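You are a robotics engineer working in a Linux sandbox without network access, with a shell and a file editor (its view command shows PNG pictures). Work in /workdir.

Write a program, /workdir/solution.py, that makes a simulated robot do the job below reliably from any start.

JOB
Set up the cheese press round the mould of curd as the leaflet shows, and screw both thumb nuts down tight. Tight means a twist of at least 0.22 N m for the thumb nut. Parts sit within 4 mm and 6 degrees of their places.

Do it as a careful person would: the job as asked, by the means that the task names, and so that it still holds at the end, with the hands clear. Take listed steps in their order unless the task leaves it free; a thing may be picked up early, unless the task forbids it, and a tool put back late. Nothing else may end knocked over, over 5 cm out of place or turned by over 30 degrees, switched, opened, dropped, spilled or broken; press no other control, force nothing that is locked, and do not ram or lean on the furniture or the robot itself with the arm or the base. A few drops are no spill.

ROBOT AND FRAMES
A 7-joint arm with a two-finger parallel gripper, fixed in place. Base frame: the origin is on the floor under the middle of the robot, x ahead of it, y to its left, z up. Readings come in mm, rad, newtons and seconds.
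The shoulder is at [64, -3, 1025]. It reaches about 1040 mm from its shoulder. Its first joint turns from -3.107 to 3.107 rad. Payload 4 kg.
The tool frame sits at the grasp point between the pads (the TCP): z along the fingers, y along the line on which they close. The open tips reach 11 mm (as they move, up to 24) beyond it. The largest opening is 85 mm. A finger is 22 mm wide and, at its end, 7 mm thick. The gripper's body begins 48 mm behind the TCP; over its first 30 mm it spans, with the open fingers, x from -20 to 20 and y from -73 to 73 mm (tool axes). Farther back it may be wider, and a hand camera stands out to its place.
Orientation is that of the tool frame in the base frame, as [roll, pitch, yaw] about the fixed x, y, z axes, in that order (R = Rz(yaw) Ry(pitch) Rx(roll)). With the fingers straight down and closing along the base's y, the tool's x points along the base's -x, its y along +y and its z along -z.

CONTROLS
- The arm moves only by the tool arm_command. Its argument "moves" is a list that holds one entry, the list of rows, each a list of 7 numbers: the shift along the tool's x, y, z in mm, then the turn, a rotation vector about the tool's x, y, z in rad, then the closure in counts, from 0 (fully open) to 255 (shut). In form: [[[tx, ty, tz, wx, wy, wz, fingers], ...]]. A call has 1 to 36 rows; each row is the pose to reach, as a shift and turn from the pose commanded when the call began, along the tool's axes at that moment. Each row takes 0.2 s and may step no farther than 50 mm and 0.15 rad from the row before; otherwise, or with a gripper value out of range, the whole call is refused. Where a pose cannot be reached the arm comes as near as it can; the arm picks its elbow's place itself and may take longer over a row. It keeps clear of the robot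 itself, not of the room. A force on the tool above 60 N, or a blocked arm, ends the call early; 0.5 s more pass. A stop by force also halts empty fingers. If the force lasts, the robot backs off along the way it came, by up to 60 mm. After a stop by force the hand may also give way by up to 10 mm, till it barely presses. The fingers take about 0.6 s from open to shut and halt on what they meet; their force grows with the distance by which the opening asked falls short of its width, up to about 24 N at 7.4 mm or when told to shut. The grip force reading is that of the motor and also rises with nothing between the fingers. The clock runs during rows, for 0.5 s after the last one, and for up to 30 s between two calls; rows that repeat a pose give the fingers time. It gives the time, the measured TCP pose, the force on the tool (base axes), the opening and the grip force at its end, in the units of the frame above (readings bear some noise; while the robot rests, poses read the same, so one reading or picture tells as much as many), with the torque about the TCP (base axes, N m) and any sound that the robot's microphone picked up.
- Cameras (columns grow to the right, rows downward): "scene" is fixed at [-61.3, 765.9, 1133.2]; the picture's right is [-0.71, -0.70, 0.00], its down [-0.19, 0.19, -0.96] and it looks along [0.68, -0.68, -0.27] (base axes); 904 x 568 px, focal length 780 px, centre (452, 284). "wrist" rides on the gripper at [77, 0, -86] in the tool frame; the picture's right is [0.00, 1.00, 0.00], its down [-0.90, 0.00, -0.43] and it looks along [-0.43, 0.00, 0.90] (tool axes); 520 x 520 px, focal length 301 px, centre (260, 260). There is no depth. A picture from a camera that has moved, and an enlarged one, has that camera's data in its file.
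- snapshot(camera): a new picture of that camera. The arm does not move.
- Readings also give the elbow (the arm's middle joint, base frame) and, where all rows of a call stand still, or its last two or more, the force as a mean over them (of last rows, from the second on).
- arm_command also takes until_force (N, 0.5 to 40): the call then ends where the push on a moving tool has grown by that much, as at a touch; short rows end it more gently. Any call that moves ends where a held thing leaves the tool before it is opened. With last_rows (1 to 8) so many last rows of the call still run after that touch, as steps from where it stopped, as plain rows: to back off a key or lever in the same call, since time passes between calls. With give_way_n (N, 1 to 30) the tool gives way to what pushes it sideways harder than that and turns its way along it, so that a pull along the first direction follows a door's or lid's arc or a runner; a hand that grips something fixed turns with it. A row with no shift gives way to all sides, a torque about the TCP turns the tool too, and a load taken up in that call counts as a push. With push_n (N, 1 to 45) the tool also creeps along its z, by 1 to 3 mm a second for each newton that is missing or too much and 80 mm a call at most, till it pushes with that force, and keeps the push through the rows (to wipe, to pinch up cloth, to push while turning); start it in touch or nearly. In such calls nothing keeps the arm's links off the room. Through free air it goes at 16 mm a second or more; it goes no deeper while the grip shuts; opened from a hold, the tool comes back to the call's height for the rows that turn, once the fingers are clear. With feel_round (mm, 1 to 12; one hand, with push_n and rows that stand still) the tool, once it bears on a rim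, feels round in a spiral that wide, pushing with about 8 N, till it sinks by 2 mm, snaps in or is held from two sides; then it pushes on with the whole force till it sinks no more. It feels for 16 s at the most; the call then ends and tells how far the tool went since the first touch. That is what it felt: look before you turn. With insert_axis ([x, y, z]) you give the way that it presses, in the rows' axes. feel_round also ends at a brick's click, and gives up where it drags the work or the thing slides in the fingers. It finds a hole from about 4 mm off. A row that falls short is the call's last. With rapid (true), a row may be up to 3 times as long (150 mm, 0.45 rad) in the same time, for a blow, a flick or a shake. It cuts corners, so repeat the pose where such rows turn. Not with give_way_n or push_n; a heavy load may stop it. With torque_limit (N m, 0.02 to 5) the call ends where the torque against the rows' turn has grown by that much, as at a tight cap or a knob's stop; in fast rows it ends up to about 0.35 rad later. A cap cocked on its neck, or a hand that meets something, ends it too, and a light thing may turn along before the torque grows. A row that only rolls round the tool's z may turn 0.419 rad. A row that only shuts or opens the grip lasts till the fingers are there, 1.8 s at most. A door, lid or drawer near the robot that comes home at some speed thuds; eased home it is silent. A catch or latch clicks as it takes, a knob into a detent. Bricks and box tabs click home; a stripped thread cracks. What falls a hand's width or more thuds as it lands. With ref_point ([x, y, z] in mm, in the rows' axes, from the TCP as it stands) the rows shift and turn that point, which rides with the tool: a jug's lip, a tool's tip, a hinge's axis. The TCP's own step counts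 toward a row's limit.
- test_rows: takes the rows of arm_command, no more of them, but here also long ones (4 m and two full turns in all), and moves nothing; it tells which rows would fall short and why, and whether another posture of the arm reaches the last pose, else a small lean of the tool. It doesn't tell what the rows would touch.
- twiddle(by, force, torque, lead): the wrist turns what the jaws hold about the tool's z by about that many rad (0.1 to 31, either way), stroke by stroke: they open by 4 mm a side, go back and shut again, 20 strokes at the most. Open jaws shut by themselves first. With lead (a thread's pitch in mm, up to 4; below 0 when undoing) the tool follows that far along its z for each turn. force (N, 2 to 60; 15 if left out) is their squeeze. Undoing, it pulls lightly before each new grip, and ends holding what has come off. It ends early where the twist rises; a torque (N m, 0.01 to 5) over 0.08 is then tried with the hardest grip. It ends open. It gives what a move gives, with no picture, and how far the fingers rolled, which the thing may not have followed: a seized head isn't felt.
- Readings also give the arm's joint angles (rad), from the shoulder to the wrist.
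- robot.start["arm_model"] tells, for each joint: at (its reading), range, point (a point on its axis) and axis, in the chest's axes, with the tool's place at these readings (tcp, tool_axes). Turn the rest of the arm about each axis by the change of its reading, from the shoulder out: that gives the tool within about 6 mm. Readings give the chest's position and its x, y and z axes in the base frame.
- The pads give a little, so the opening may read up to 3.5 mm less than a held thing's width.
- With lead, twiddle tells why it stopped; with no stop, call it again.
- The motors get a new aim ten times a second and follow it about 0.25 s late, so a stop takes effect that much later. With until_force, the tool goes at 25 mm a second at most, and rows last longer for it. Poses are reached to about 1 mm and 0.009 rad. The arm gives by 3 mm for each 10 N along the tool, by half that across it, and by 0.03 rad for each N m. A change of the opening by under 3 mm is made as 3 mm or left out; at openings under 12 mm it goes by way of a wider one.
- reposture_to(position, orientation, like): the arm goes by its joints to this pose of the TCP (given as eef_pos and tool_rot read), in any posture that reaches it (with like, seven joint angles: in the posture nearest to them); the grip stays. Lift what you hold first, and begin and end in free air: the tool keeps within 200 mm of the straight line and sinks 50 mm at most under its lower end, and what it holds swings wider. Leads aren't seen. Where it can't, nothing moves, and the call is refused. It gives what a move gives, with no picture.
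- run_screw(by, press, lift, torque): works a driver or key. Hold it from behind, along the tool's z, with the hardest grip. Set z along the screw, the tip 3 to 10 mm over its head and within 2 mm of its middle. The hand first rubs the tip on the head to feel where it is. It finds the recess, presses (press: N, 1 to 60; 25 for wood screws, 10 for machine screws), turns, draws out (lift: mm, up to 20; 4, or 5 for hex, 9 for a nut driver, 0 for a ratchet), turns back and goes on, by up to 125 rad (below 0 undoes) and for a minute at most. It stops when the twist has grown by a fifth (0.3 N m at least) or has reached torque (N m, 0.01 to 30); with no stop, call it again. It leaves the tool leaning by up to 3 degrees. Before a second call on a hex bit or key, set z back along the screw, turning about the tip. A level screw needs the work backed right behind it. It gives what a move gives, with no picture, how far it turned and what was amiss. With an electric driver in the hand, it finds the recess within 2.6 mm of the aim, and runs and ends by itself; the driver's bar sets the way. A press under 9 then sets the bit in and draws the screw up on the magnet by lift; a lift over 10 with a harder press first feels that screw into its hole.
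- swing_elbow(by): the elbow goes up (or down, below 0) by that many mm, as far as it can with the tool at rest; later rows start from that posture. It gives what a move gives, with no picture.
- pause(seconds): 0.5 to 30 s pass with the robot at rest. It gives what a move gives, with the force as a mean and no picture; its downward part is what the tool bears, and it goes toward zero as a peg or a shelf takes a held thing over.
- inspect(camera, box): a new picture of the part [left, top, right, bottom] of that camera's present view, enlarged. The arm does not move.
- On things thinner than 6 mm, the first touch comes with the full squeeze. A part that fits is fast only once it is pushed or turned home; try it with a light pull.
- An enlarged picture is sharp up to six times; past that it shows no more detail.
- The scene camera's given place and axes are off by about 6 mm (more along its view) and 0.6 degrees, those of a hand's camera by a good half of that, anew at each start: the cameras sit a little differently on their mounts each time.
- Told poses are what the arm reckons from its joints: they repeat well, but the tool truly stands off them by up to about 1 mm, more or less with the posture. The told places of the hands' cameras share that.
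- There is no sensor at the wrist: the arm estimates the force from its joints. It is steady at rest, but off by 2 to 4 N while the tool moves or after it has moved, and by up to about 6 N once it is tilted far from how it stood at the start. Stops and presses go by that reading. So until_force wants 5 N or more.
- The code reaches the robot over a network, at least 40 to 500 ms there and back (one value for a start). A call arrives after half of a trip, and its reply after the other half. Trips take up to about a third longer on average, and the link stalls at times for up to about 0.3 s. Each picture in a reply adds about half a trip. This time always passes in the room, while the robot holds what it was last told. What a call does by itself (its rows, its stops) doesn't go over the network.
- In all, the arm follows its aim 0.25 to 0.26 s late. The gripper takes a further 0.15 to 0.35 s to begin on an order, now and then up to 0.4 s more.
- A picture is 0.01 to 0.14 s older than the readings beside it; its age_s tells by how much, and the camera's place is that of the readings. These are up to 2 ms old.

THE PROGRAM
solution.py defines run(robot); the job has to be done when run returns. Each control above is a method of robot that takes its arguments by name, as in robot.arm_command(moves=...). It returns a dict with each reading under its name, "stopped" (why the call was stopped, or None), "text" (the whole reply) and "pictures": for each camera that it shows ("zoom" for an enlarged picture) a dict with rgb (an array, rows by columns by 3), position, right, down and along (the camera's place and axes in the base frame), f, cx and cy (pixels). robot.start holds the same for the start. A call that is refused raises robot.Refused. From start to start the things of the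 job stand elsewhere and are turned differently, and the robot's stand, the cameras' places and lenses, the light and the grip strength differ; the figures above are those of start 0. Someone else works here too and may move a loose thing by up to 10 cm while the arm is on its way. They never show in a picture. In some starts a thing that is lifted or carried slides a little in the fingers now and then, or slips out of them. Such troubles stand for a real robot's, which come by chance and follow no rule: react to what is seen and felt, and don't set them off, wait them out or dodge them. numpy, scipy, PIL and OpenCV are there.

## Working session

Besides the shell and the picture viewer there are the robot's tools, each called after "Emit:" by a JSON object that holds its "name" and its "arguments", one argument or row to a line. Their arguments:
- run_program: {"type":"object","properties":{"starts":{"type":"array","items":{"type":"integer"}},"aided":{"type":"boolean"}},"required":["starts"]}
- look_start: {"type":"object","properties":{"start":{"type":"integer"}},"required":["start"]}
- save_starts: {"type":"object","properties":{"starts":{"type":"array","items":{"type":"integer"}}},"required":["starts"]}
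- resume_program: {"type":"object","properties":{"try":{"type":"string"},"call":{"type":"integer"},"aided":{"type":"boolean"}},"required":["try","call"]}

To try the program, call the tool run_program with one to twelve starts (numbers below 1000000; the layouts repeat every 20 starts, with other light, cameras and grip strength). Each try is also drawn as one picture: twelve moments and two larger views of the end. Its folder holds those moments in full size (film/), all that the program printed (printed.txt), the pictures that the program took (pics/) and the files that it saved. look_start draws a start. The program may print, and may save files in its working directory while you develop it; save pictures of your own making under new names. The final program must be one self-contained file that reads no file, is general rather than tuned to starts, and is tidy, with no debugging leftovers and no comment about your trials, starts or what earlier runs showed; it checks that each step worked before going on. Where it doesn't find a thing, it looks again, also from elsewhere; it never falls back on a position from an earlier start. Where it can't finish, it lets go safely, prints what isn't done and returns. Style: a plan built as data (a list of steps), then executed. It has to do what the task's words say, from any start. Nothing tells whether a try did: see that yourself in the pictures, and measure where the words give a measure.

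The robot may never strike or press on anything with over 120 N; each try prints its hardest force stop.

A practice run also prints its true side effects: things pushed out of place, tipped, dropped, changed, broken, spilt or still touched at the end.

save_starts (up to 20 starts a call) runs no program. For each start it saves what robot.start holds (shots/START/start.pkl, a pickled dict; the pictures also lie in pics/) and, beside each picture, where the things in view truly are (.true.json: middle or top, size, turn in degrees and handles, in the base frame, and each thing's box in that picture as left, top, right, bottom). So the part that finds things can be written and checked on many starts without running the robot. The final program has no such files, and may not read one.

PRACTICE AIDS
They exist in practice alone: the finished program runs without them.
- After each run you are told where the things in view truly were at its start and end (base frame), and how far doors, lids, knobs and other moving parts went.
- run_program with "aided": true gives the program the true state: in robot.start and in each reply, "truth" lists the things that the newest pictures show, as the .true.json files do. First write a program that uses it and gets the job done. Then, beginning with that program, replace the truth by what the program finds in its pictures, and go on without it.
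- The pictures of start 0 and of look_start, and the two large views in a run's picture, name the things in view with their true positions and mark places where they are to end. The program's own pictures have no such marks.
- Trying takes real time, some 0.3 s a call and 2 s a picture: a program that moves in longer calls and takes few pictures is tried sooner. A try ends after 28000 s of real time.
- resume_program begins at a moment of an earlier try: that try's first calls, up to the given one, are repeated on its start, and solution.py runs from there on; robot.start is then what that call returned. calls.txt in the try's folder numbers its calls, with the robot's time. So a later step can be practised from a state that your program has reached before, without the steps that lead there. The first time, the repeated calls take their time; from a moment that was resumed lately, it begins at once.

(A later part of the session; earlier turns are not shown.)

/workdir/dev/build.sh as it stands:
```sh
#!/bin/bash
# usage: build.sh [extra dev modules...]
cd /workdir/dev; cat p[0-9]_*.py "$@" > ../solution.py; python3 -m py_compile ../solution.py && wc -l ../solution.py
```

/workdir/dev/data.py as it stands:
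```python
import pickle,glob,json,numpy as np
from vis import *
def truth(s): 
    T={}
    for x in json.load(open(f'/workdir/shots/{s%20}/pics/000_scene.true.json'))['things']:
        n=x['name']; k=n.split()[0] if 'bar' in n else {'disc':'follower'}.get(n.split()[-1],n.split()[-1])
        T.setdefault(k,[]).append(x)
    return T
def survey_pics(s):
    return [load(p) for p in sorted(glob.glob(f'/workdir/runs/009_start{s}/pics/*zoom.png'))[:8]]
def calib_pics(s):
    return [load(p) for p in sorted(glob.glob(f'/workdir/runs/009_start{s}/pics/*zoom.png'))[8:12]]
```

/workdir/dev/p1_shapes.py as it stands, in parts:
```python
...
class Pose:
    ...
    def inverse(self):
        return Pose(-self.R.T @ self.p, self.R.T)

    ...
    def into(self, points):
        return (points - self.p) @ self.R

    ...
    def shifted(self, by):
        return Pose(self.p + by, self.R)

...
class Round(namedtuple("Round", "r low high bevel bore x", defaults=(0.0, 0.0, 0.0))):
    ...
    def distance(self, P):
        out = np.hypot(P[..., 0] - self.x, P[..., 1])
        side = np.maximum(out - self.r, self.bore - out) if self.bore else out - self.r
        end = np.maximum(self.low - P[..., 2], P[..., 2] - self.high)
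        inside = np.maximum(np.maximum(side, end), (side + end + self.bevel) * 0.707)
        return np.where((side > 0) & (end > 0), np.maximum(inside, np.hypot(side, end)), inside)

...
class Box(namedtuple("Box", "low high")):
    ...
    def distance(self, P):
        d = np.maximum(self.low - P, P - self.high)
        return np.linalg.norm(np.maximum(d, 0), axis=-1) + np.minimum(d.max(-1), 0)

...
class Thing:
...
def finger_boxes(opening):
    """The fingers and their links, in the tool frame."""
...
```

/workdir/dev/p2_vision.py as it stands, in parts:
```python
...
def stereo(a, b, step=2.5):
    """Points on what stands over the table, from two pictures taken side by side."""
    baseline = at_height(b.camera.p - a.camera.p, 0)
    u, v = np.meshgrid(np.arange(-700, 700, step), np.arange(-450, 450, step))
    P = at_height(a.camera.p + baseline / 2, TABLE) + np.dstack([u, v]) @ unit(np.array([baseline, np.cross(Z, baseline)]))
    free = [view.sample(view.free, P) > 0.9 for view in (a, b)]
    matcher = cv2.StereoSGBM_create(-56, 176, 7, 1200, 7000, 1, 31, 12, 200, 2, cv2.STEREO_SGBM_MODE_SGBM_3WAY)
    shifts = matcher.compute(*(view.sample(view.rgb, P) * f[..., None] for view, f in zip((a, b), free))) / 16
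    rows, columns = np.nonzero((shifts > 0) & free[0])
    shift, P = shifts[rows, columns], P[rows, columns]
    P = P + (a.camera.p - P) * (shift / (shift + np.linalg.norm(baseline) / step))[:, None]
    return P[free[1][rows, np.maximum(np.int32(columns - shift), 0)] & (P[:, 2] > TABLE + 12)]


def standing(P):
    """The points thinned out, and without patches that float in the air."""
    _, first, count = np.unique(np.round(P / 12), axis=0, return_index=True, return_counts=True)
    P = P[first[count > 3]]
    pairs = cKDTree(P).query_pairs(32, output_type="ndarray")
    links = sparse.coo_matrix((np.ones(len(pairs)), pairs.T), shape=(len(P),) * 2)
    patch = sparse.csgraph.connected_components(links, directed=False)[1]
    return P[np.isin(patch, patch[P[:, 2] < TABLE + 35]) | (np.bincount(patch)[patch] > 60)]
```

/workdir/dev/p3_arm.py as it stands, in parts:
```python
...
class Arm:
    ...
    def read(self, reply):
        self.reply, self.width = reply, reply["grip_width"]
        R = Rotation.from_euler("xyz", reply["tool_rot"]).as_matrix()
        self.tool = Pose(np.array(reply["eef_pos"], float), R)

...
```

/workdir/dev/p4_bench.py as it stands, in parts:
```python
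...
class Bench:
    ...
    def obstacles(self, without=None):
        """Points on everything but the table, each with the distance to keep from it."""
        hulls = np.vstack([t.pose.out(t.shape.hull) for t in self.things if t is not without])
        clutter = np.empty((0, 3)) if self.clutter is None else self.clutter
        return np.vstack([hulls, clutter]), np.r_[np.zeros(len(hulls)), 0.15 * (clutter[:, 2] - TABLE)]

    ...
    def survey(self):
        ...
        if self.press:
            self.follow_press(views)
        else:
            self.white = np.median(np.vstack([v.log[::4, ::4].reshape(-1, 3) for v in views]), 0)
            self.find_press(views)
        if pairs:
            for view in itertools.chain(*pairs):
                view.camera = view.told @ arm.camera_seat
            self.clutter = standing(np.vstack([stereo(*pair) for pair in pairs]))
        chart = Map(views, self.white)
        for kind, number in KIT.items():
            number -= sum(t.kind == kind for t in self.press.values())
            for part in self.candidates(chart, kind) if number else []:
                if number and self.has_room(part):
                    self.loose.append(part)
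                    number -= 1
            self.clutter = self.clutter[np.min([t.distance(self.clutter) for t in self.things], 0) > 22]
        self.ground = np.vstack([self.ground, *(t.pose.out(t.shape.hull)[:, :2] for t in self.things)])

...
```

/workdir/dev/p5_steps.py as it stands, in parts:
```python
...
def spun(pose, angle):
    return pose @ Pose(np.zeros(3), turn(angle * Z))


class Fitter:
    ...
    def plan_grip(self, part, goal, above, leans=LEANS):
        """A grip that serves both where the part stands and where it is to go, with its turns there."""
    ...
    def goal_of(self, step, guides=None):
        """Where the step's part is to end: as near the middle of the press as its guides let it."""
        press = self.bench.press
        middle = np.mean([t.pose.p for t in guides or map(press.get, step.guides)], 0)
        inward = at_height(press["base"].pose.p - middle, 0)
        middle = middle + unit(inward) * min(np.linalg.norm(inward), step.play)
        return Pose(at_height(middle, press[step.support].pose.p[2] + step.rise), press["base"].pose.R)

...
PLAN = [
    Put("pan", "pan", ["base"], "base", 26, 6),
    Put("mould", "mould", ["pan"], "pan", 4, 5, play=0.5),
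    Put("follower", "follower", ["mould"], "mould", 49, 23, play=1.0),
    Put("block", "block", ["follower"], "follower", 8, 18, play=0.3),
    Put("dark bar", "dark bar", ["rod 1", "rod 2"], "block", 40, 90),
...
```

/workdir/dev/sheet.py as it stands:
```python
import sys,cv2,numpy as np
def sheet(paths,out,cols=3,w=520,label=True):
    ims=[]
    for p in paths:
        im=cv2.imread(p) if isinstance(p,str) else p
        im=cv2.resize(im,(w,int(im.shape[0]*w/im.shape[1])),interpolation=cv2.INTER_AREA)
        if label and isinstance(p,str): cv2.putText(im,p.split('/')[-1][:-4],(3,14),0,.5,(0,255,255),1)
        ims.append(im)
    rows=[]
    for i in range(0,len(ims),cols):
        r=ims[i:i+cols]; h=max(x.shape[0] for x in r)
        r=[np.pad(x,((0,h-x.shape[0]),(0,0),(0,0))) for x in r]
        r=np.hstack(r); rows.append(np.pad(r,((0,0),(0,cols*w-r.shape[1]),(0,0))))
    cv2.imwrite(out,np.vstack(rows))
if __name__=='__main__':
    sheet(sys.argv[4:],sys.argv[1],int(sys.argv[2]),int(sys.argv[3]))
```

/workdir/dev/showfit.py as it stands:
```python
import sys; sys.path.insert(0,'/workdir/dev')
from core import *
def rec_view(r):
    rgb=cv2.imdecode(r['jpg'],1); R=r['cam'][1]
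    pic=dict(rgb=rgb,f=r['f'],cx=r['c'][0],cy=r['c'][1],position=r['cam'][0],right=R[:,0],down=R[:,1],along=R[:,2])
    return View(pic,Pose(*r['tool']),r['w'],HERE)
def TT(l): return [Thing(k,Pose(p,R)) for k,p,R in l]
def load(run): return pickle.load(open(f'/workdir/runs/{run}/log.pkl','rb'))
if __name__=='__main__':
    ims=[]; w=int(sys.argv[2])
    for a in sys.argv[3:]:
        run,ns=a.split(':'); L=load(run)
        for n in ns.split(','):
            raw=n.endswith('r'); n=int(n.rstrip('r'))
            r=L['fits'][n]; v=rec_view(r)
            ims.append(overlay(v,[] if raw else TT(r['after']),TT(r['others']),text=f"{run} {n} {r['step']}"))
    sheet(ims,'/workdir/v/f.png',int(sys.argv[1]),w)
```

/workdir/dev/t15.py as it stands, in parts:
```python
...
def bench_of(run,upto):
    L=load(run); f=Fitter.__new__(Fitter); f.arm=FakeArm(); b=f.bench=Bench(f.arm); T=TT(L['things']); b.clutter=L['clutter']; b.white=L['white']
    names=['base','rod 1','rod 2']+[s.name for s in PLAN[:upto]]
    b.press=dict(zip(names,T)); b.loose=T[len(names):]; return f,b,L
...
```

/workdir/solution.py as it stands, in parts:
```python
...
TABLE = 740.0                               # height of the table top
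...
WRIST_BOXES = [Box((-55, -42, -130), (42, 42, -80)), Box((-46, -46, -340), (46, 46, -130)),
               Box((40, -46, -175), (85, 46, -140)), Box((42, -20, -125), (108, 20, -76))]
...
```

```bash
cd /workdir/dev && cat p5_steps.py; cat d_log.py
```

```text
# ---------------------------------------------------------------- the work

# How a part is held: the opening to come with, its width, the heights on the part between
# which the pads bear, and how far from the part's axis they do.
Grip = namedtuple("Grip", "opening width low high offset", defaults=(0.0,))
GRIPS = {
    "pan": Grip(14, 3, 10.2, 18, 59),
    "mould": Grip(16, 4, 53, 72, 43.5),
    "follower": Grip(32, 18, 11, 26),
    "block": Grip(52, 40, 22, 40),
    "dark bar": Grip(44, 34, 2.5, 18),
    "post": Grip(32, 18, 62, 85),
    "seat": Grip(40, 28, 2.5, 10),
    "spring": Grip(32, 18, 14, 36),
    "pale bar": Grip(42, 34, 2.5, 16),
    "nut": Grip(48, 35, 8, 20),
}
LEANS = (0.0, 0.1, -0.1, 0.2, 0.3, 0.42, -0.2)
HOVER = 85.0                # height over the grip from which a part is looked at
SIGHT = 35.0                # height over the first touch from which its place is looked at
TOUCH = 7.0                 # force at which a move ends, in N
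PITCH = 1.25                # of the rods' thread
TIGHT = 0.35                # twist to which the nuts are turned, in N m
# Shifts and turns with which a part is tried that did not go in at once.
NUDGES = [(0, 0, 0)] * 3 + [(0, 0.5, 0.006), (0, -0.5, -0.006), (0, 0.5, -0.006), (0, -0.5, 0.006),
                            (1.2, 0, 0), (-1.2, 0, 0), (0, 1.5, 0), (0, -1.5, 0)]


def grip_pose(kind, lean, side=0):
    """The pose of the tool in the frame of an upright part."""
    grip, R = GRIPS[kind], attitude(0, lean)
    middle = (grip.low + grip.high) / 2
    beyond = (middle - grip.low - 11 * abs(np.sin(lean))) / np.cos(lean)
    return Pose(side * grip.offset * Y + middle * Z + (beyond - fingertip(grip.width)) * R[:, 2], R)


def spun(pose, angle):
    return pose @ Pose(np.zeros(3), turn(angle * Z))


class Fitter:
    """Takes parts up, puts them in place and screws the nuts down."""

    def __init__(self, robot):
        self.arm = Arm(robot)
        self.bench = Bench(self.arm)
        self.origin = None                      # where the held part was taken from

    def best_spin(self, kind, pose, grip, above, obstacles):
        """The best turn of a grip about the axis of a part in this pose, and what it costs."""
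        options = [(np.inf, 0.0)]
        for angle in np.arange(0, 2 * np.pi, np.pi / 12 if SHAPES[kind].round else np.pi):
            tool = spun(pose, angle) @ grip
            spare = min(spare_reach(tool), spare_reach(tool.shifted(above * Z)))
            if spare > 0 and abs(roll_of(tool)) < 2.4:
                gaps = self.bench.gaps(tool, GRIPS[kind].opening, obstacles)
                fingers, wrist = np.split(gaps, [-len(WRIST_BOXES)])
                crowding = np.exp(-fingers / 4).sum() + 4 * np.exp(-wrist / 8).sum()
                if gaps.min() > -0.5:
                    options.append((crowding + 0.5 * np.exp(-spare / 15) + 0.05 * roll_of(tool) ** 2, angle))
        return min(options)

    def plan_grip(self, part, goal, above, leans=LEANS):
        """A grip that serves both where the part stands and where it is to go, with its turns there."""
        obstacles, options = self.bench.obstacles(without=part), []
        for lean, side in itertools.product(leans, (1, -1) if GRIPS[part.kind].offset else (0,)):
            grip = grip_pose(part.kind, lean, side)
            cost, spin = self.best_spin(part.kind, part.pose, grip, HOVER, obstacles)
            goal_cost, goal_spin = self.best_spin(part.kind, goal, grip, above, obstacles)
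            options.append((cost + goal_cost + abs(lean) * (6 if side else 1), grip, spin, goal_spin))
        cost, *plan = min(options, key=lambda option: option[0])
        return plan if cost < np.inf else None

    def confirm(self, view, part, reach):
        """Fits a loose part to a close picture, and checks that it is still there."""
        self.bench.fit([view], [part], sideways(part, reach))
        rating = self.bench.rate([view], part)
        if rating.edges < 0.4 or rating.colour < 0.15:
            self.bench.phantoms = [*self.bench.phantoms[-3:], part]
            raise Trouble(f"the {part.kind} is not where it was seen")

    def pick(self, part, grip, spin):
        arm, bench, size = self.arm, self.bench, GRIPS[part.kind]
        part.pose = spun(part.pose, spin)
        arm.fingers(size.opening)
        bench.travel((part.pose @ grip).shifted(HOVER * Z))
        view = arm.look()
        self.confirm(view, part, 6)
        for other in bench.loose:
            rating = bench.rate([view], other)
            if np.linalg.norm(other.middle - part.middle) < 200 and rating.seen > 0.3 and rating.edges < 0.12:
                raise Trouble(f"the {other.kind} has been moved")
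        arm.move((part.pose @ grip).shifted(HOVER * Z))
        if arm.move(part.pose @ grip, 5, TOUCH):
            raise Trouble(f"the fingers met something at the {part.kind}")
        self.confirm(arm.look(part.middle, part.shape.radius + 8), part, 3)
        if np.linalg.norm((part.pose @ grip).p - arm.tool.p) > 1:
            arm.move(part.pose @ grip)
        arm.fingers(0)
        if not max(size.width - 4, 1.5) < arm.width < size.width + 3:
            arm.fingers(size.opening)
            raise Trouble(f"the fingers missed the {part.kind}")
        ideal, seen = grip.inverse(), arm.tool.inverse() @ part.pose
        bench.hold = Pose(np.array([seen.p[0], ideal.p[1], seen.p[2]]), ideal.R)
        bench.held, arm.held_width, self.origin = part, arm.width, part.pose
        bench.loose.remove(part)
        arm.rise(8)

    def let_go(self, rise):
        """Eases off, opens the fingers and lifts them away."""
        arm = self.arm
        if arm.tool.p[2] > arm.aim.p[2] + 1.2:
            arm.move(Pose(at_height(arm.aim.p, arm.tool.p[2] - 0.3), arm.aim.R))
        arm.fingers(GRIPS[self.bench.held.kind].opening)
        self.bench.held = None
        arm.rise(rise)

    def set_down(self, pose):
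        """Stands the held part on the table."""
        part, tool = self.bench.held, pose @ self.bench.hold.inverse()
        self.bench.travel(tool.shifted(8 * Z))
        self.arm.move(within_reach(tool.shifted(-2 * Z)), 1.5, TOUCH)
        self.let_go(40)
        part.pose = pose
        self.bench.loose.append(part)

    def relocate(self, part, serves):
        """Moves a part to the nearest free spot that `serves` accepts."""
        for spot in itertools.islice(self.bench.free_spots(part), 40):
            plan = serves(spot) and self.plan_grip(part, spot, 10)
            if plan:
                self.pick(part, *plan[:2])
                return self.set_down(spun(spot, plan[2]))
        raise Trouble(f"the {part.kind} cannot be reached")

    def goal_of(self, step, guides=None):
        """Where the step's part is to end: as near the middle of the press as its guides let it."""
        press = self.bench.press
        middle = np.mean([t.pose.p for t in guides or map(press.get, step.guides)], 0)
        inward = at_height(press["base"].pose.p - middle, 0)
        middle = middle + unit(inward) * min(np.linalg.norm(inward), step.play)
        return Pose(at_height(middle, press[step.support].pose.p[2] + step.rise), press["base"].pose.R)

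    def measure_hold(self):
        """Measures how the part sits in the fingers. Returns the picture and how far the part had slid."""
        arm, bench, part = self.arm, self.bench, self.bench.held
        part.pose = before = arm.tool @ bench.hold
        view = arm.look(part.pose.p - 10 * Z, part.shape.radius + 32)
        doubt = [12, 2.5, 6, 0.12, 0.1, 0] if GRIPS[part.kind].offset else [6, 1.5, 6, 0.01, 0.1, 0.008]
        bench.fit([view], [part], doubt, arm.tool @ HERE.shifted(15 * Z))
        if bench.rate([view], part).edges < 0.4:
            raise Trouble(f"the {part.kind} sits badly in the fingers")
        bench.hold = arm.tool.inverse() @ part.pose
        return view, (part.pose.out(part.shape.hull) - before.out(part.shape.hull))[:, 2].max()

    def measure_goal(self, step):
        """Measures the held part and its place from one pose of the hand, and returns the place."""
        arm, bench, part = self.arm, self.bench, self.bench.held
        view, _ = self.measure_hold()
        bench.fit([view], list(bench.press.values()), [4, 4, 0, 0, 0, 0 if part.shape.round else 0.01])
        guides = [Thing(t.kind, t.pose) for t in map(bench.press.get, step.guides)]
        others = [part, *(t for name, t in bench.press.items() if name not in step.guides)]
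        clearness = bench.rate([view], bench.press["base"]).edges
        if not part.shape.round:
            tip = max((rod.pose.out(rod.shape.height * Z) for rod in guides), key=lambda p: p @ arm.tool.R[:, 0])
            view = arm.look(tip + 10 * Z, 30)
        closer = [Thing(t.kind, t.pose) for t in guides]
        fit([view], closer, others, [1.5, 1.5, 0, 0, 0, 0])
        if max(rate([view], guide, others, bench.white).edges for guide in closer) > 0.35:
            return self.goal_of(step, closer)
        if clearness < 0.4:
            raise Trouble(f"the place of the {part.kind} is not where it was seen")
        return self.goal_of(step)

    def sight(self, step, spin):
        """Holds the part over its place, a little aside where it would hide it, and measures."""
        goal = spun(self.goal_of(step), spin)
        tool = (goal @ self.bench.hold.inverse()).shifted((step.entry + SIGHT) * Z)
        if not self.bench.held.shape.round:
            tool = tool.shifted(-35 * goal.R[:, 1] * np.sign(goal.R[:, 1] @ direction(azimuth(goal.p))))
        elif "rod" in step.guides[0]:
            tool = tool.shifted(-20 * direction(heading_of(tool)))
        self.bench.travel(tool)
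        return self.measure_goal(step)

    def lower(self, step, goal):
        """Lowers the held part from just over its place. Returns whether it went all the way."""
        arm, bench, part = self.arm, self.bench, self.bench.held
        tool = goal @ bench.hold.inverse()
        if bench.gaps(tool, arm.width, bench.obstacles()).min() < -1.5:
            raise Trouble(f"the {part.kind} sits badly in the fingers")
        arm.move(tool.shifted((step.entry + 6) * Z), 10)
        if step.entry > 20:
            if arm.move(tool.shifted((step.entry - 7) * Z), 1.0, TOUCH):
                return False
            if not part.shape.round and self.measure_hold()[1] > 2:
                return False
        near = tool.shifted(min(step.entry + 6, 12) * Z)
        arm.follow(line(arm.aim, near, 4) + line(near, tool.shifted(step.end * Z), 1.2), TOUCH)
        return arm.tool.p[2] - tool.p[2] < min(step.entry / 2 + 1, 4)

    def insert(self, step, spin):
        """Brings the held part into its place, trying round it where it does not go in at once."""
        arm, bench = self.arm, self.bench
        for attempt, (x, y, yaw) in enumerate(NUDGES):
            if attempt < 2:
                goal = self.sight(step, spin)
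            if not bench.held.shape.round:
                arm.move((spun(goal, spin) @ bench.hold.inverse()).shifted((step.entry + 6) * Z), 10)
                goal = self.measure_goal(step)
            size = 2 if bench.held.shape.round else 1
            if self.lower(step, spun(goal.shifted(size * goal.R @ [x, y, 0]), spin + yaw)):
                return spun(goal, spin)
            lift = goal.p[2] + step.entry + 10 - (arm.aim @ bench.hold).p[2]
            if arm.move(within_reach(arm.aim.shifted(lift * Z)), 3, TOUCH):
                raise Trouble(f"the {step.name} is stuck")
        raise Trouble(f"the {step.name} does not go into its place")

    def put(self, step):
        """Puts one part in place and checks that it is there."""
        bench = self.bench
        goal = self.goal_of(step)
        parts = [t for t in bench.loose if t.kind == step.kind]
        if not parts:
            raise Trouble(f"the {step.name} was not found")
        part = min(parts, key=lambda t: np.linalg.norm(t.middle - goal.p))

        def plan_from(pose):
            before, part.pose = part.pose, pose
            plan = self.plan_grip(part, goal, step.entry + 7, LEANS[:3] if step.kind == "pan" else LEANS)
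            part.pose = before
            return plan

        if not plan_from(part.pose):
            self.relocate(part, plan_from)
        grip, spin, goal_spin = plan_from(part.pose)
        self.pick(part, grip, spin)
        part.pose = self.insert(step, goal_spin)
        self.let_go(max(step.entry + 10, 35))
        bench.press[step.name] = part
        view = bench.view_press()
        seen = Thing(part.kind, part.pose)
        fit([view], [seen], [t for t in bench.things if t is not part], [2, 2, 8, 0.06, 0.06, 0])
        rating = rate([view], seen, [t for t in bench.things if t is not part], bench.white)
        if rating.edges < 0.3 or not -10 < seen.pose.p[2] - part.pose.p[2] < 6:
            del bench.press[step.name]
            raise Trouble(f"the {step.name} did not stay in its place")

    def nut_heights(self, names):
        view, heights = self.bench.view_press(), {}
        for name in names:
            nut = self.bench.press[name]
            self.bench.fit([view], [nut], [0, 0, 6, 0, 0, 0])
            heights[name] = nut.pose.p[2]
        return heights

    def turn_nut(self, nut, angle):
        """Turns a nut down by this angle at most. Returns how far it went and whether it is tight."""
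        arm, bench = self.arm, self.bench
        upright = Pose(nut.pose.p, turn(azimuth(nut.pose.p) * Z))
        grips = (grip_pose("nut", lean) for lean in np.arange(0, 0.2, 0.01))
        grip = next((g for g in grips if spare_reach(upright @ g) > 0), None)
        if grip is None:
            raise Trouble("a nut cannot be reached")
        arm.fingers(GRIPS["nut"].opening)
        bench.travel(within_reach((upright @ grip).shifted(45 * Z)))
        view = arm.look(nut.middle, 40)
        bench.fit([view], [nut], [3, 3, 0, 0, 0, 0])
        if bench.rate([view], nut).edges < 0.35:
            raise Trouble("a nut is not on its rod")
        tool = Pose(nut.pose.p, upright.R) @ grip
        arm.move(within_reach(tool.shifted(16 * Z)), 10)
        if arm.move(tool, 3, TOUCH):
            raise Trouble("the fingers met something at a nut")
        reply = arm.robot.twiddle(by=float(angle), lead=PITCH, torque=TIGHT)
        arm.take_up(reply)
        arm.opening = arm.width
        arm.rise(45)
        arm.unwind()
        return reply["fingers rolled"], "rose to the torque" in (reply["stopped"] or "")

    def tighten(self, step):
        """Screws the nuts down by turns, so that the bars stay level, till neither goes further."""
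        seat = self.bench.press[step.support].pose.p[2] + step.rise
        tight = set()
        for _ in range(24):
            heights = self.nut_heights(step.nuts)
            name = max(set(step.nuts) - tight, key=heights.get)
            drop = max(heights[name] - seat - 1, min(heights[name] - min(heights.values()), 1) + 0.7)
            rolled, stopped = self.turn_nut(self.bench.press[name], min(drop / PITCH * 2 * np.pi, 31))
            tight = (tight if rolled < 1.0 else set()) | ({name} if stopped else set())
            if len(tight) == len(step.nuts):
                return
        raise Trouble("the nuts do not come tight")

    def recover(self):
        """Frees the hand and looks over the table anew."""
        if self.bench.held and self.arm.held_width:
            self.set_down(self.origin)
        self.bench.held = None
        self.bench.survey()


# A part goes `rise` over the foot of its support, centred on its guides to within `play`. It
# first meets them `entry` over that place, and is let go at a touch or else at `end` over it.
Put = namedtuple("Put", "name kind guides support rise entry play end", defaults=(0.0, -4.0))
Tighten = namedtuple("Tighten", "name nuts support rise")
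PLAN = [
    Put("pan", "pan", ["base"], "base", 26, 6),
    Put("mould", "mould", ["pan"], "pan", 4, 5, play=0.5),
    Put("follower", "follower", ["mould"], "mould", 49, 23, play=1.0),
    Put("block", "block", ["follower"], "follower", 8, 18, play=0.3),
    Put("dark bar", "dark bar", ["rod 1", "rod 2"], "block", 40, 90),
    Put("post", "post", ["dark bar"], "dark bar", 8, 10),
    Put("seat 1", "seat", ["rod 1"], "dark bar", 18, 72, end=1.2),
    Put("seat 2", "seat", ["rod 2"], "dark bar", 18, 72, end=1.0),
    Put("spring 1", "spring", ["rod 1"], "seat 1", 10, 62, end=1.2),
    Put("spring 2", "spring", ["rod 2"], "seat 2", 10, 62, end=1.2),
    Put("pale bar", "pale bar", ["rod 1", "rod 2"], "spring 1", 36, 28),
    Put("nut 1", "nut", ["rod 1"], "rod 1", 175, 4),
    Put("nut 2", "nut", ["rod 2"], "rod 2", 175, 4),
    Tighten("tightening of the nuts", ["nut 1", "nut 2"], "pale bar", 16),
]


def run(robot):
    fitter = Fitter(robot)
    fitter.arm.unwind()
    fitter.bench.survey()
    for step in PLAN:
        for attempt in range(3):
            try:
                (fitter.put if isinstance(step, Put) else fitter.tighten)(step)
                break
            except Trouble as trouble:
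                print(f"{step.name}: {trouble}")
                fitter.recover()
        else:
            print("Not done:", ", ".join(s.name for s in PLAN[PLAN.index(step):]))
            return
    fitter.bench.view_press()
    print("The press is set up and both nuts are tight.")


# ======== development logging (not part of the final program)
import pickle,time,traceback,sys
_L=open('log.txt','w'); _J=open('joints.txt','w'); _S=dict(arm=None,n=0,truth={},fits=[],step='')
np.set_printoptions(precision=1,suppress=True,linewidth=200,floatmode='fixed')
def log(*a):
    arm=_S['arm']; print(f"[{arm.reply['time_s'] if arm else 0:6.1f} c{_S['n']}]",*a,file=_L,flush=True)
class _Robot:
    def __init__(s,r): s._r=r; s.start=r.start; s.Refused=r.Refused
    def __getattr__(s,name):
        def call(**k):
            d=getattr(s._r,name)(**k); _S['n']+=1
            if name in('arm_command','twiddle','reposture_to'): print(_S['n'],name,_S['step'],d['eef_pos'],d['joint angles'],d['wrist_force'],d['grip_width'],file=_J,flush=True)
            if name=='reposture_to' or 'out of reach' in d['text']: log('  ',name,d['joint angles'],[l for l in d['text'].split('\n') if 'out of reach' in l])
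            if d.get('truth'): _S['truth']=d['truth']
            if name=='twiddle': log('twiddle',k,d['fingers rolled'],d.get('strokes'),d['stopped'],d['eef_pos'],d['wrist_force'],d['joint angles'][6])
            elif d.get('stopped'): log('  stop',d['stopped'][:70],d['eef_pos'],'F',d['wrist_force'],'w',d['grip_width'])
            for l in d['text'].split('\n'):
                if 'sound' in l or 'hear' in l: log('  SOUND',l[:100])
            return d
        return call
_TK={'base':'press base','post':'post','pan':'pan','mould':'mould','follower':'disc','block':'block','dark bar':'dark','pale bar':'pale','seat':'seat','spring':'coil','nut':'nut'}
def _true(t):
    c=[x for x in _S['truth'] if _TK.get(t.kind,'??') in x['name']]
    if not c: return ''
    x=min(c,key=lambda x:np.linalg.norm(x['centre']-t.middle)); d=t.middle-x['centre']
    return f"err{d if t.kind!='base' else d[:2]} tilt{x['tilt']}"
_fit=fit
def fit(views,group,others,doubt,frame=None,**k):
    axes=frame.R if frame else np.eye(3)
    b=[t.pose for t in group]; rec=None
    if len(views)==1:
        v=views[0]; rec=dict(call=_S['n'],step=_S['step'],who=sys._getframe(1+(sys._getframe(1).f_code.co_name=='fit')).f_code.co_name,cam=(v.camera.p,v.camera.R),tool=(v.tool.p,v.tool.R),w=_S['arm'].width,f=v.f,c=v.centre,
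            jpg=cv2.imencode('.jpg',v.rgb,[1,96])[1],group=[(t.kind,t.pose.p,t.pose.R) for t in group],others=[(t.kind,t.pose.p,t.pose.R) for t in others if t not in group],doubt=doubt,frame=frame and (frame.p,frame.R),truth=_S['truth'])
    _fit(views,group,others,doubt,frame,**k)
    if rec:
        rec['after']=[(t.kind,t.pose.p,t.pose.R) for t in group]; _S['fits'].append(rec); t=group[0]
        r=[rate(views,g,others,_S['fitter'].bench.white) for g in group[:2]]
        log(f"  fit#{len(_S['fits'])-1}",rec['who'],t.kind,'moved',(t.middle-b[0].out(Z*t.shape.height/2))@axes,'deg',np.degrees(Rotation.from_matrix(t.pose.R@b[0].R.T).as_rotvec()@axes),*[f'{x.edges:.2f}/{x.colour:.2f}/{x.seen:.2f}' for x in r],_true(t))
def _wrap(cls,name,before=None,after=None):
    f=getattr(cls,name)
    def g(s,*a,**k):
        if before: before(s,*a,**k)
        try: r=f(s,*a,**k)
        except Trouble as e:
            if not hasattr(e,'told'): e.told=1; log('TROUBLE',name,e)
            raise
        if after: after(s,r,*a,**k)
        return r
    setattr(cls,name,g)
def _step(s,step): _S['step']=step.name; log('==',step.name); _dump()
def _dump():
    b=_S['fitter'].bench; a=_S['arm']
    pickle.dump(dict(fits=_S['fits'],white=b.white,clutter=b.clutter,seat=(a.camera_seat.p,a.camera_seat.R),things=[(t.kind,t.pose.p,t.pose.R) for t in b.things]),open('log.pkl','wb'))
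_wrap(Fitter,'__init__',after=lambda s,r,*a:_S.update(arm=s.arm,fitter=s))
_wrap(Fitter,'put',_step); _wrap(Fitter,'tighten',_step)
_wrap(Fitter,'pick',lambda s,part,grip,spin:log('  grip lean',round(float(np.arcsin(grip.R[2,0])),2),'roll',round(roll_of(spun(part.pose,spin)@grip),1),'at',part.pose.p[:2]))
_wrap(Fitter,'set_down',lambda s,pose:log('  set down at',pose.p)); _wrap(Fitter,'lower',after=lambda s,r,*a:r or log('  BLOCKED'))
_wrap(Fitter,'insert',after=lambda s,r,step,spin:log('  IN dz',round((s.arm.tool@s.bench.hold).p[2]-r.p[2],1),'aim',round((s.arm.aim@s.bench.hold).p[2]-r.p[2],1),'xy',((s.arm.tool@s.bench.hold).p-r.p)[:2],'F',s.arm.reply['wrist_force'],'w',s.arm.width))
_wrap(Fitter,'nut_heights',after=lambda s,r,*a:log('  heights',{k:round(float(v),1) for k,v in r.items()}))
_wrap(Bench,'survey',after=lambda s,r:log('survey',len(s.loose),'clutter',len(s.clutter),'missing',[k for k,n in KIT.items() if sum(t.kind==k for t in s.things)!=n]))
_run=run
def run(robot):
    t0=time.time()
    try: _run(_Robot(robot))
    except BaseException: log(traceback.format_exc()[-500:]); print(traceback.format_exc()[-60:])
    _dump(); log('real',round(time.time()-t0))
```

```bash
cd /workdir/dev && cat t21.py t15.py core.py; ls ../runs | tail -30
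```

```text
from t15 import *
f,b,L=bench_of('012_start14',1); step=PLAN[1]; goal=f.goal_of(step); r=L['fits'][-1]; part=TT(r['after'])[0]
g,s0,s1=f.plan_grip(part,goal,12); start=(spun(part.pose,s0)@g).shifted(85*Z); tool=(spun(goal,s1)@g).shifted(40*Z); load_=[Thing('mould',g.inverse())]; ob=b.obstacles()
print(start.p,heading_of(start),tool.p,heading_of(tool))
for level in np.arange(0, 360, 30) + max(start.p[2], tool.p[2]):
    stops = [start, *(Pose(at_height(t.p, level), t.R) for t in (start, tool)), tool]
    legs = [[within_reach(pose) for pose in line(a, c, 12)] for a, c in zip(stops, stops[1:])]
    print(level,[round(min(b.gaps(p,5,ob,load_).min() for p in leg)) for leg in legs])
from showfit import *
class FakeArm:
    pass
def bench_of(run,upto):
    L=load(run); f=Fitter.__new__(Fitter); f.arm=FakeArm(); b=f.bench=Bench(f.arm); T=TT(L['things']); b.clutter=L['clutter']; b.white=L['white']
    names=['base','rod 1','rod 2']+[s.name for s in PLAN[:upto]]
    b.press=dict(zip(names,T)); b.loose=T[len(names):]; return f,b,L
if __name__=='__main__':
  for run,n in(('012_start3',9),('012_start6',8)):
    f,b,L=bench_of(run,n); step=PLAN[n]; goal=f.goal_of(step); print(step.name,goal.p,[(t.kind,t.pose.p[:2]) for t in b.loose])
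    for part in [t for t in b.loose if t.kind=='spring']:
      ob=b.obstacles(without=part)
      for lean in LEANS:
        g=grip_pose('spring',lean); print('  ',lean,f.best_spin('spring',part.pose,g,HOVER,ob),f.best_spin('spring',goal,g,69,ob),b.gaps(spun(goal,0)@g,32,ob).round())
  f,b,L=bench_of('012_start14',1); step=PLAN[1]; goal=f.goal_of(step); r=L['fits'][-1]; part=TT(r['after'])[0]
  g,s0,s1=f.plan_grip(part,goal,12); tool=(spun(goal,s1)@g).shifted(40*Z); print(tool.p,goal.p,heading_of(tool))
  load_=[Thing('mould',g.inverse())]; ob=b.obstacles()
  for z in range(890,1150,20):
    t=within_reach(Pose(at_height(tool.p,z),tool.R)); print(z,t.p,b.gaps(t,5,ob,load_).round())
import glob
for f in sorted(glob.glob('/workdir/dev/p[0-9]_*.py')): exec(compile(open(f).read(),f,'exec'))
import data,vis,pickle,time
from sheet import sheet
def mkview(c,w=85,tool=None,seat=HERE):
    R=np.array([c['right'],c['down'],c['along']]).T
    if tool is None:
        al=np.array([-.4305,0,.9026]); ri=np.array([0,1.,0]); M=Pose(np.array([76.7,0,-86.4]),np.array([ri,np.cross(al,ri),al]).T)
        tool=Pose(c['position'],R)@M.inverse()
    return View(c,tool,w,seat)
NAMES={'dark':'dark bar','pale':'pale bar'}
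def true_things(s):
    out=[]
    for k,v in data.truth(s).items():
        k=NAMES.get(k,k)
        if k in SHAPES:
            for t in v: out.append(Thing(k,Pose(at_height(t['centre'],740),turn(Z*np.radians(t['yaw'])))))
    return out
def overlay(v,things,others=(),scale=1,text=''):
    im=cv2.resize(v.rgb[:,:,::-1].copy(),None,fx=scale,fy=scale,interpolation=cv2.INTER_CUBIC)
    for t in things:
        P,T=v.edges_of([t],[*things,*others])
        for q in v.project(P): cv2.circle(im,tuple(np.int32((q*scale-.5)*16)),int(14*max(1,scale*.6)),(0,255,0),-1,cv2.LINE_AA,4)
    if text: cv2.putText(im,text,(3,18*scale),0,.6*scale,(0,255,255),scale)
    return im
np.set_printoptions(precision=2,suppress=True,linewidth=170)
009_start3
009_start4
009_start5
009_start6
009_start7
009_start8
009_start9
010_start0
010_start10
010_start11
010_start13
010_start14
010_start15
010_start16
010_start17
010_start18
010_start19
010_start4
010_start7
011_start0
011_start1
011_start2
011_start3
012_start0
012_start1
012_start14
012_start3
012_start6
013_start0
014_start6
```

```bash
cd /workdir/dev && cat > t22.py <<'E'
from t15 import *
f,b,L=bench_of('012_start14',1); step=PLAN[1]; goal=f.goal_of(step); r=L['fits'][-1]; part=TT(r['after'])[0]
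g,s0,s1=f.plan_grip(part,goal,12); start=(spun(part.pose,s0)@g).shifted(85*Z)
print(part.kind,part.pose.p,[(t.kind,t.pose.p) for t in b.things])
ob=b.obstacles(); P=start.into(ob[0]); pieces=[*finger_boxes(5),*WRIST_BOXES,Thing('mould',g.inverse())]
for up in range(0,100,20):
  s=start.shifted(up*Z); P=s.into(ob[0])
  for i,pc in enumerate(pieces):
    d=pc.distance(P)-ob[1]; k=d.argmin()
    if d[k]<5: print(up,i,d[k],ob[0][k],ob[1][k])
E
python3 t22.py
```

```text
mould [570.29 376.93 740.  ] [('base', array([723.78, 190.63, 740.  ])), ('rod', array([725.11, 105.64, 778.  ])), ('rod', array([722.45, 275.62, 778.  ])), ('pan', array([723.75, 190.67, 766.  ])), ('follower', array([767.38, -23.29, 740.  ])), ('dark bar', array([462.49, 360.91, 740.  ])), ('pale bar', array([571.43, 164.52, 740.  ])), ('block', array([ 729.66, -169.02,  740.  ])), ('nut', array([487.31, -33.05, 740.  ])), ('nut', array([576.88, -73.76, 740.  ])), ('seat', array([ 671.82, -148.71,  740.  ])), ('seat', array([514.57, 213.12, 740.  ])), ('post', array([627.95,  22.89, 740.  ])), ('spring', array([679.16,  12.93, 740.  ])), ('spring', array([567.96,  -3.81, 740.  ]))]
0 13 -15.691305599319897 [583.13 336.26 840.3 ] 15.044651986824306
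20 13 -10.387790008529134 [558.44 327.3  849.41] 16.411374147634152
40 13 0.3026267826220561 [558.44 327.3  849.41] 16.411374147634152
```

```bash
cd /workdir/dev && python3 - <<'E'
import re
s=open('p2_vision.py').read()
s=s.replace('''    return P[free[1][rows, np.maximum(np.int32(columns - shift), 0)] & (P[:, 2] > TABLE + 12)]


def standing(P):
    """The points thinned out, and without patches that float in the air."""
    _, first, count = np.unique(np.round(P / 12), axis=0, return_index=True, return_counts=True)
    P = P[first[count > 3]]
    pairs''','''    return P[free[1][rows, np.maximum(np.int32(columns - shift), 0)] & (P[:, 2] > TABLE + 12)]


def dense(P):
    """One point for each cell that holds several."""
    _, first, count = np.unique(np.round(P / 12), axis=0, return_index=True, return_counts=True)
    return P[first[count > 3]]


def standing(P):
    """The points without the small patches that float in the air."""
    pairs''')
open('p2_vision.py','w').write(s)
s=open('p4_bench.py').read()
s=s.replace("self.clutter = standing(np.vstack([stereo(*pair) for pair in pairs]))","self.clutter = standing(dense(np.vstack([stereo(*pair) for pair in pairs])))")
s=s.replace('''        self.ground = np.vstack([self.ground,''','''        self.clutter = standing(self.clutter)
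        self.ground = np.vstack([self.ground,''')
open('p4_bench.py','w').write(s)
E
./build.sh d_log.py
```

```text
1255 ../solution.py
```

Emit:
{"name": "run_program", "arguments": {
  "starts": [0,1,3,6,14],
  "aided": true
}}

```text
start 0: the program ran to its end; ended at 1212 s after 487 calls; force stops 0; side effects: none; picture: runs/015_start0/film.png
truly, at the start (base frame, mm): cheese press base middle [619.0, 179.0, 848.0], turned -90.0 degrees; gauge post middle [573.0, -189.0, 782.0], turned -105.0 degrees; whey pan middle [656.0, 408.0, 749.0], turned 170.0 degrees; cheese mould middle [485.0, 371.0, 776.0], turned 168.0 degrees; follower disc middle [653.0, -59.0, 753.0], turned 46.0 degrees; pusher block middle [495.0, -157.0, 760.0], turned 106.0 degrees; dark press bar middle [438.0, 156.0, 749.0], turned -96.0 degrees; pale top bar middle [507.0, 129.0, 748.0], turned -90.0 degrees; brass spring seat middle [437.0, -72.0, 745.0], turned 82.0 degrees; coil spring middle [725.0, 26.0, 758.0], turned 30.0 degrees; brass spring seat middle [558.0, -101.0, 745.0], turned -103.0 degrees; coil spring middle [487.0, -73.0, 758.0], turned 9.0 degrees; thumb nut middle [721.0, -165.0, 750.0], turned -151.0 degrees; thumb nut middle [502.0, -242.0, 750.0], turned -138.0 degrees
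truly, at the end (base frame, mm): cheese press base middle [619.0, 179.0, 848.0], turned -90.0 degrees; gauge post middle [619.0, 178.0, 917.0], turned -76.0 degrees; whey pan middle [620.0, 179.0, 775.0], turned -99.0 degrees; cheese mould middle [620.0, 179.0, 805.0], turned -147.0 degrees; follower disc middle [620.0, 179.0, 831.0], turned 46.0 degrees; pusher block middle [620.0, 179.0, 846.0], turned 91.0 degrees; dark press bar middle [619.0, 179.0, 875.0], turned -90.0 degrees; pale top bar middle [619.0, 179.0, 938.0], turned -90.0 degrees; brass spring seat middle [619.0, 264.0, 889.0], turned 40.0 degrees; coil spring middle [620.0, 95.0, 912.0], turned 76.0 degrees; brass spring seat middle [619.0, 95.0, 889.0], turned 63.0 degrees; coil spring middle [619.0, 264.0, 912.0], turned 53.0 degrees; thumb nut middle [619.0, 94.0, 956.0], turned 127.0 degrees; thumb nut middle [619.0, 264.0, 956.0], turned 167.0 degrees
truly, parts that move: green mailer right lid wing turns from 90 (shut) to 0 (open) degrees: 0 at the start, 0 to 0 on the way, 0 at the end
The press is set up and both nuts are tight.

start 1: the program ran to its end; ended at 1231 s after 495 calls; force stops 0; side effects: none; picture: runs/015_start1/film.png
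truly, at the start (base frame, mm): cheese press base middle [649.0, 269.0, 848.0], turned -101.0 degrees; gauge post middle [514.0, 47.0, 782.0], turned -116.0 degrees; whey pan middle [695.0, 535.0, 749.0], turned 170.0 degrees; cheese mould middle [493.0, 556.0, 776.0], turned -16.0 degrees; follower disc middle [751.0, 3.0, 753.0], turned 93.0 degrees; pusher block middle [576.0, -133.0, 760.0], turned 146.0 degrees; dark press bar middle [448.0, 327.0, 749.0], turned -93.0 degrees; pale top bar middle [516.0, 247.0, 748.0], turned -88.0 degrees; brass spring seat middle [850.0, -26.0, 745.0], turned -32.0 degrees; coil spring middle [743.0, 93.0, 758.0], turned 95.0 degrees; brass spring seat middle [460.0, 52.0, 745.0], turned -12.0 degrees; coil spring middle [407.0, 164.0, 758.0], turned 62.0 degrees; thumb nut middle [502.0, -45.0, 750.0], turned 101.0 degrees; thumb nut middle [583.0, 63.0, 750.0], turned 73.0 degrees
truly, at the end (base frame, mm): cheese press base middle [648.0, 269.0, 848.0], turned -101.0 degrees; gauge post middle [649.0, 270.0, 917.0], turned -97.0 degrees; whey pan middle [649.0, 270.0, 775.0], turned 120.0 degrees; cheese mould middle [648.0, 271.0, 805.0], turned 21.0 degrees; follower disc middle [649.0, 271.0, 831.0], turned 82.0 degrees; pusher block middle [649.0, 271.0, 846.0], turned -180.0 degrees; dark press bar middle [649.0, 270.0, 875.0], turned -101.0 degrees; pale top bar middle [648.0, 270.0, 938.0], turned -101.0 degrees; brass spring seat middle [665.0, 352.0, 889.0], turned 3.0 degrees; coil spring middle [634.0, 186.0, 912.0], turned 130.0 degrees; brass spring seat middle [633.0, 186.0, 889.0], turned 97.0 degrees; coil spring middle [664.0, 354.0, 912.0], turned 146.0 degrees; thumb nut middle [665.0, 352.0,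 956.0], turned -159.0 degrees; thumb nut middle [632.0, 186.0, 956.0], turned -78.0 degrees
truly, parts that move: green mailer tuck flap turns from 90 (shut) to 0 (open) degrees: -0 at the start, -0 to -0 on the way, -0 at the end; green mailer right lid wing turns from 90 (shut) to 0 (open) degrees: 0 at the start, 0 to 0 on the way, 0 at the end; green mailer right back ear turns from 90 (shut) to 0 (open) degrees: 0 at the start, 0 to 0 on the way, 0 at the end
mould: the mould is not where it was seen
The press is set up and both nuts are tight.

start 3: the program ran to its end; ended at 1231 s after 493 calls; force stops 0; side effects: none; picture: runs/015_start3/film.png
truly, at the start (base frame, mm): cheese press base middle [672.0, 153.0, 848.0], turned -89.0 degrees; gauge post middle [705.0, -135.0, 782.0], turned -56.0 degrees; whey pan middle [682.0, 423.0, 749.0], turned 69.0 degrees; cheese mould middle [492.0, 330.0, 776.0], turned -19.0 degrees; follower disc middle [708.0, -39.0, 753.0], turned 69.0 degrees; pusher block middle [617.0, -210.0, 760.0], turned -103.0 degrees; dark press bar middle [433.0, 123.0, 749.0], turned -94.0 degrees; pale top bar middle [553.0, 152.0, 748.0], turned -90.0 degrees; brass spring seat middle [452.0, -119.0, 745.0], turned -106.0 degrees; coil spring middle [580.0, -64.0, 758.0], turned -160.0 degrees; brass spring seat middle [534.0, -135.0, 745.0], turned 65.0 degrees; coil spring middle [409.0, -43.0, 758.0], turned -59.0 degrees; thumb nut middle [545.0, -13.0, 750.0], turned -171.0 degrees; thumb nut middle [761.0, -171.0, 750.0], turned 94.0 degrees
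truly, at the end (base frame, mm): cheese press base middle [672.0, 154.0, 848.0], turned -89.0 degrees; gauge post middle [673.0, 153.0, 917.0], turned -25.0 degrees; whey pan middle [673.0, 154.0, 775.0], turned -169.0 degrees; cheese mould middle [672.0, 154.0, 805.0], turned 29.0 degrees; follower disc middle [673.0, 154.0, 831.0], turned 100.0 degrees; pusher block middle [673.0, 154.0, 846.0], turned -87.0 degrees; dark press bar middle [673.0, 154.0, 875.0], turned -89.0 degrees; pale top bar middle [673.0, 154.0, 938.0], turned -89.0 degrees; brass spring seat middle [671.0, 238.0, 889.0], turned -45.0 degrees; coil spring middle [672.0, 69.0, 912.0], turned -116.0 degrees; brass spring seat middle [674.0, 69.0, 889.0], turned 156.0 degrees; coil spring middle [672.0, 239.0, 912.0], turned -124.0 degrees; thumb nut middle [674.0, 69.0, 956.0], turned 103.0 degrees; thumb nut middle [671.0, 239.0, 956.0], turned 19.0 degrees; leaflet middle [908.0, 169.0, 873.0], turned -96.0 degrees
truly, parts that move: green mailer right lid wing turns from 90 (shut) to 0 (open) degrees: 0 at the start, 0 to 0 on the way, 0 at the end
spring 1: the spring is not where it was seen
The press is set up and both nuts are tight.

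start 6: the program ran to its end; ended at 1102 s after 457 calls; force stops 0; side effects: none; picture: runs/015_start6/film.png
truly, at the start (base frame, mm): cheese press base middle [706.0, 161.0, 848.0], turned 103.0 degrees; gauge post middle [637.0, -108.0, 782.0], turned -104.0 degrees; whey pan middle [725.0, 402.0, 749.0], turned -86.0 degrees; cheese mould middle [535.0, 410.0, 776.0], turned -180.0 degrees; follower disc middle [762.0, -43.0, 753.0], turned -96.0 degrees; pusher block middle [765.0, -142.0, 760.0], turned -46.0 degrees; dark press bar middle [505.0, 81.0, 749.0], turned -86.0 degrees; pale top bar middle [562.0, 150.0, 748.0], turned -90.0 degrees; brass spring seat middle [548.0, -84.0, 745.0], turned -138.0 degrees; coil spring middle [452.0, 15.0, 758.0], turned -155.0 degrees; brass spring seat middle [484.0, -138.0, 745.0], turned 175.0 degrees; coil spring middle [742.0, -251.0, 758.0], turned 3.0 degrees; thumb nut middle [628.0, -41.0, 750.0], turned 145.0 degrees; thumb nut middle [571.0, -157.0, 750.0], turned 88.0 degrees; leaflet middle [526.0, -565.0, 873.0], turned 90.0 degrees; green mailer right lid wing middle [754.0, -443.0, 741.0], turned to 0.0 degrees (shut 90.0, open 0.0)
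truly, at the end (base frame, mm): cheese press base middle [706.0, 162.0, 848.0], turned 103.0 degrees; gauge post middle [708.0, 162.0, 917.0], turned -76.0 degrees; whey pan middle [707.0, 162.0, 775.0], turned -118.0 degrees; cheese mould middle [707.0, 162.0, 805.0], turned -107.0 degrees; follower disc middle [708.0, 162.0, 831.0], turned -37.0 degrees; pusher block middle [708.0, 161.0, 846.0], turned -18.0 degrees; dark press bar middle [707.0, 162.0, 875.0], turned -77.0 degrees; pale top bar middle [707.0, 162.0, 938.0], turned -76.0 degrees; brass spring seat middle [726.0, 79.0, 889.0], turned -50.0 degrees; coil spring middle [726.0, 80.0, 912.0], turned -79.0 degrees; brass spring seat middle [687.0, 245.0, 889.0], turned 114.0 degrees; coil spring middle [688.0, 244.0, 912.0], turned 50.0 degrees; thumb nut middle [726.0, 79.0, 956.0], turned -75.0 degrees; thumb nut middle [687.0, 244.0, 956.0], turned 107.0 degrees
truly, parts that move: green mailer right lid wing turns from 90 (shut) to 0 (open) degrees: 0 at the start, 0 to 0 on the way, 0 at the end
The press is set up and both nuts are tight.

start 14: the program ran to its end; ended at 1326 s after 572 calls; force stops 0; side effects: none; picture: runs/015_start14/film.png
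truly, at the start (base frame, mm): cheese press base middle [723.0, 190.0, 848.0], turned -89.0 degrees; gauge post middle [628.0, 22.0, 782.0], turned -87.0 degrees; whey pan middle [721.0, 448.0, 749.0], turned 76.0 degrees; cheese mould middle [571.0, 376.0, 776.0], turned -104.0 degrees; follower disc middle [767.0, -24.0, 753.0], turned -78.0 degrees; pusher block middle [729.0, -169.0, 760.0], turned -123.0 degrees; dark press bar middle [463.0, 360.0, 749.0], turned -84.0 degrees; pale top bar middle [572.0, 164.0, 748.0], turned -90.0 degrees; brass spring seat middle [671.0, -149.0, 745.0], turned 87.0 degrees; coil spring middle [679.0, 12.0, 758.0], turned 74.0 degrees; brass spring seat middle [515.0, 212.0, 745.0], turned -76.0 degrees; coil spring middle [566.0, -4.0, 758.0], turned 85.0 degrees; thumb nut middle [577.0, -74.0, 750.0], turned -83.0 degrees; thumb nut middle [487.0, -34.0, 750.0], turned 149.0 degrees
truly, at the end (base frame, mm): cheese press base middle [720.0, 191.0, 848.0], turned -88.0 degrees; gauge post middle [720.0, 192.0, 917.0], turned -71.0 degrees; whey pan middle [720.0, 191.0, 775.0], turned 51.0 degrees; cheese mould middle [721.0, 191.0, 805.0], turned -43.0 degrees; follower disc middle [721.0, 191.0, 831.0], turned -46.0 degrees; pusher block middle [720.0, 192.0, 846.0], turned -106.0 degrees; dark press bar middle [720.0, 192.0, 875.0], turned -87.0 degrees; pale top bar middle [720.0, 192.0, 938.0], turned -88.0 degrees; brass spring seat middle [717.0, 277.0, 889.0], turned -178.0 degrees; coil spring middle [724.0, 107.0, 912.0], turned 120.0 degrees; brass spring seat middle [723.0, 107.0, 889.0], turned -43.0 degrees; coil spring middle [716.0, 276.0, 912.0], turned 165.0 degrees; thumb nut middle [724.0, 106.0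, 956.0], turned -79.0 degrees; thumb nut middle [717.0, 276.0, 956.0], turned 102.0 degrees; leaflet middle [954.0, 181.0, 873.0], turned -96.0 degrees
truly, parts that move: green mailer right lid wing turns from 90 (shut) to 0 (open) degrees: 0 at the start, 0 to 0 on the way, 0 at the end
dark bar: the dark bar cannot be reached
seat 2: the fingers missed the seat
nut 2: the nut 2 is stuck
The press is set up and both nuts are tight.
```

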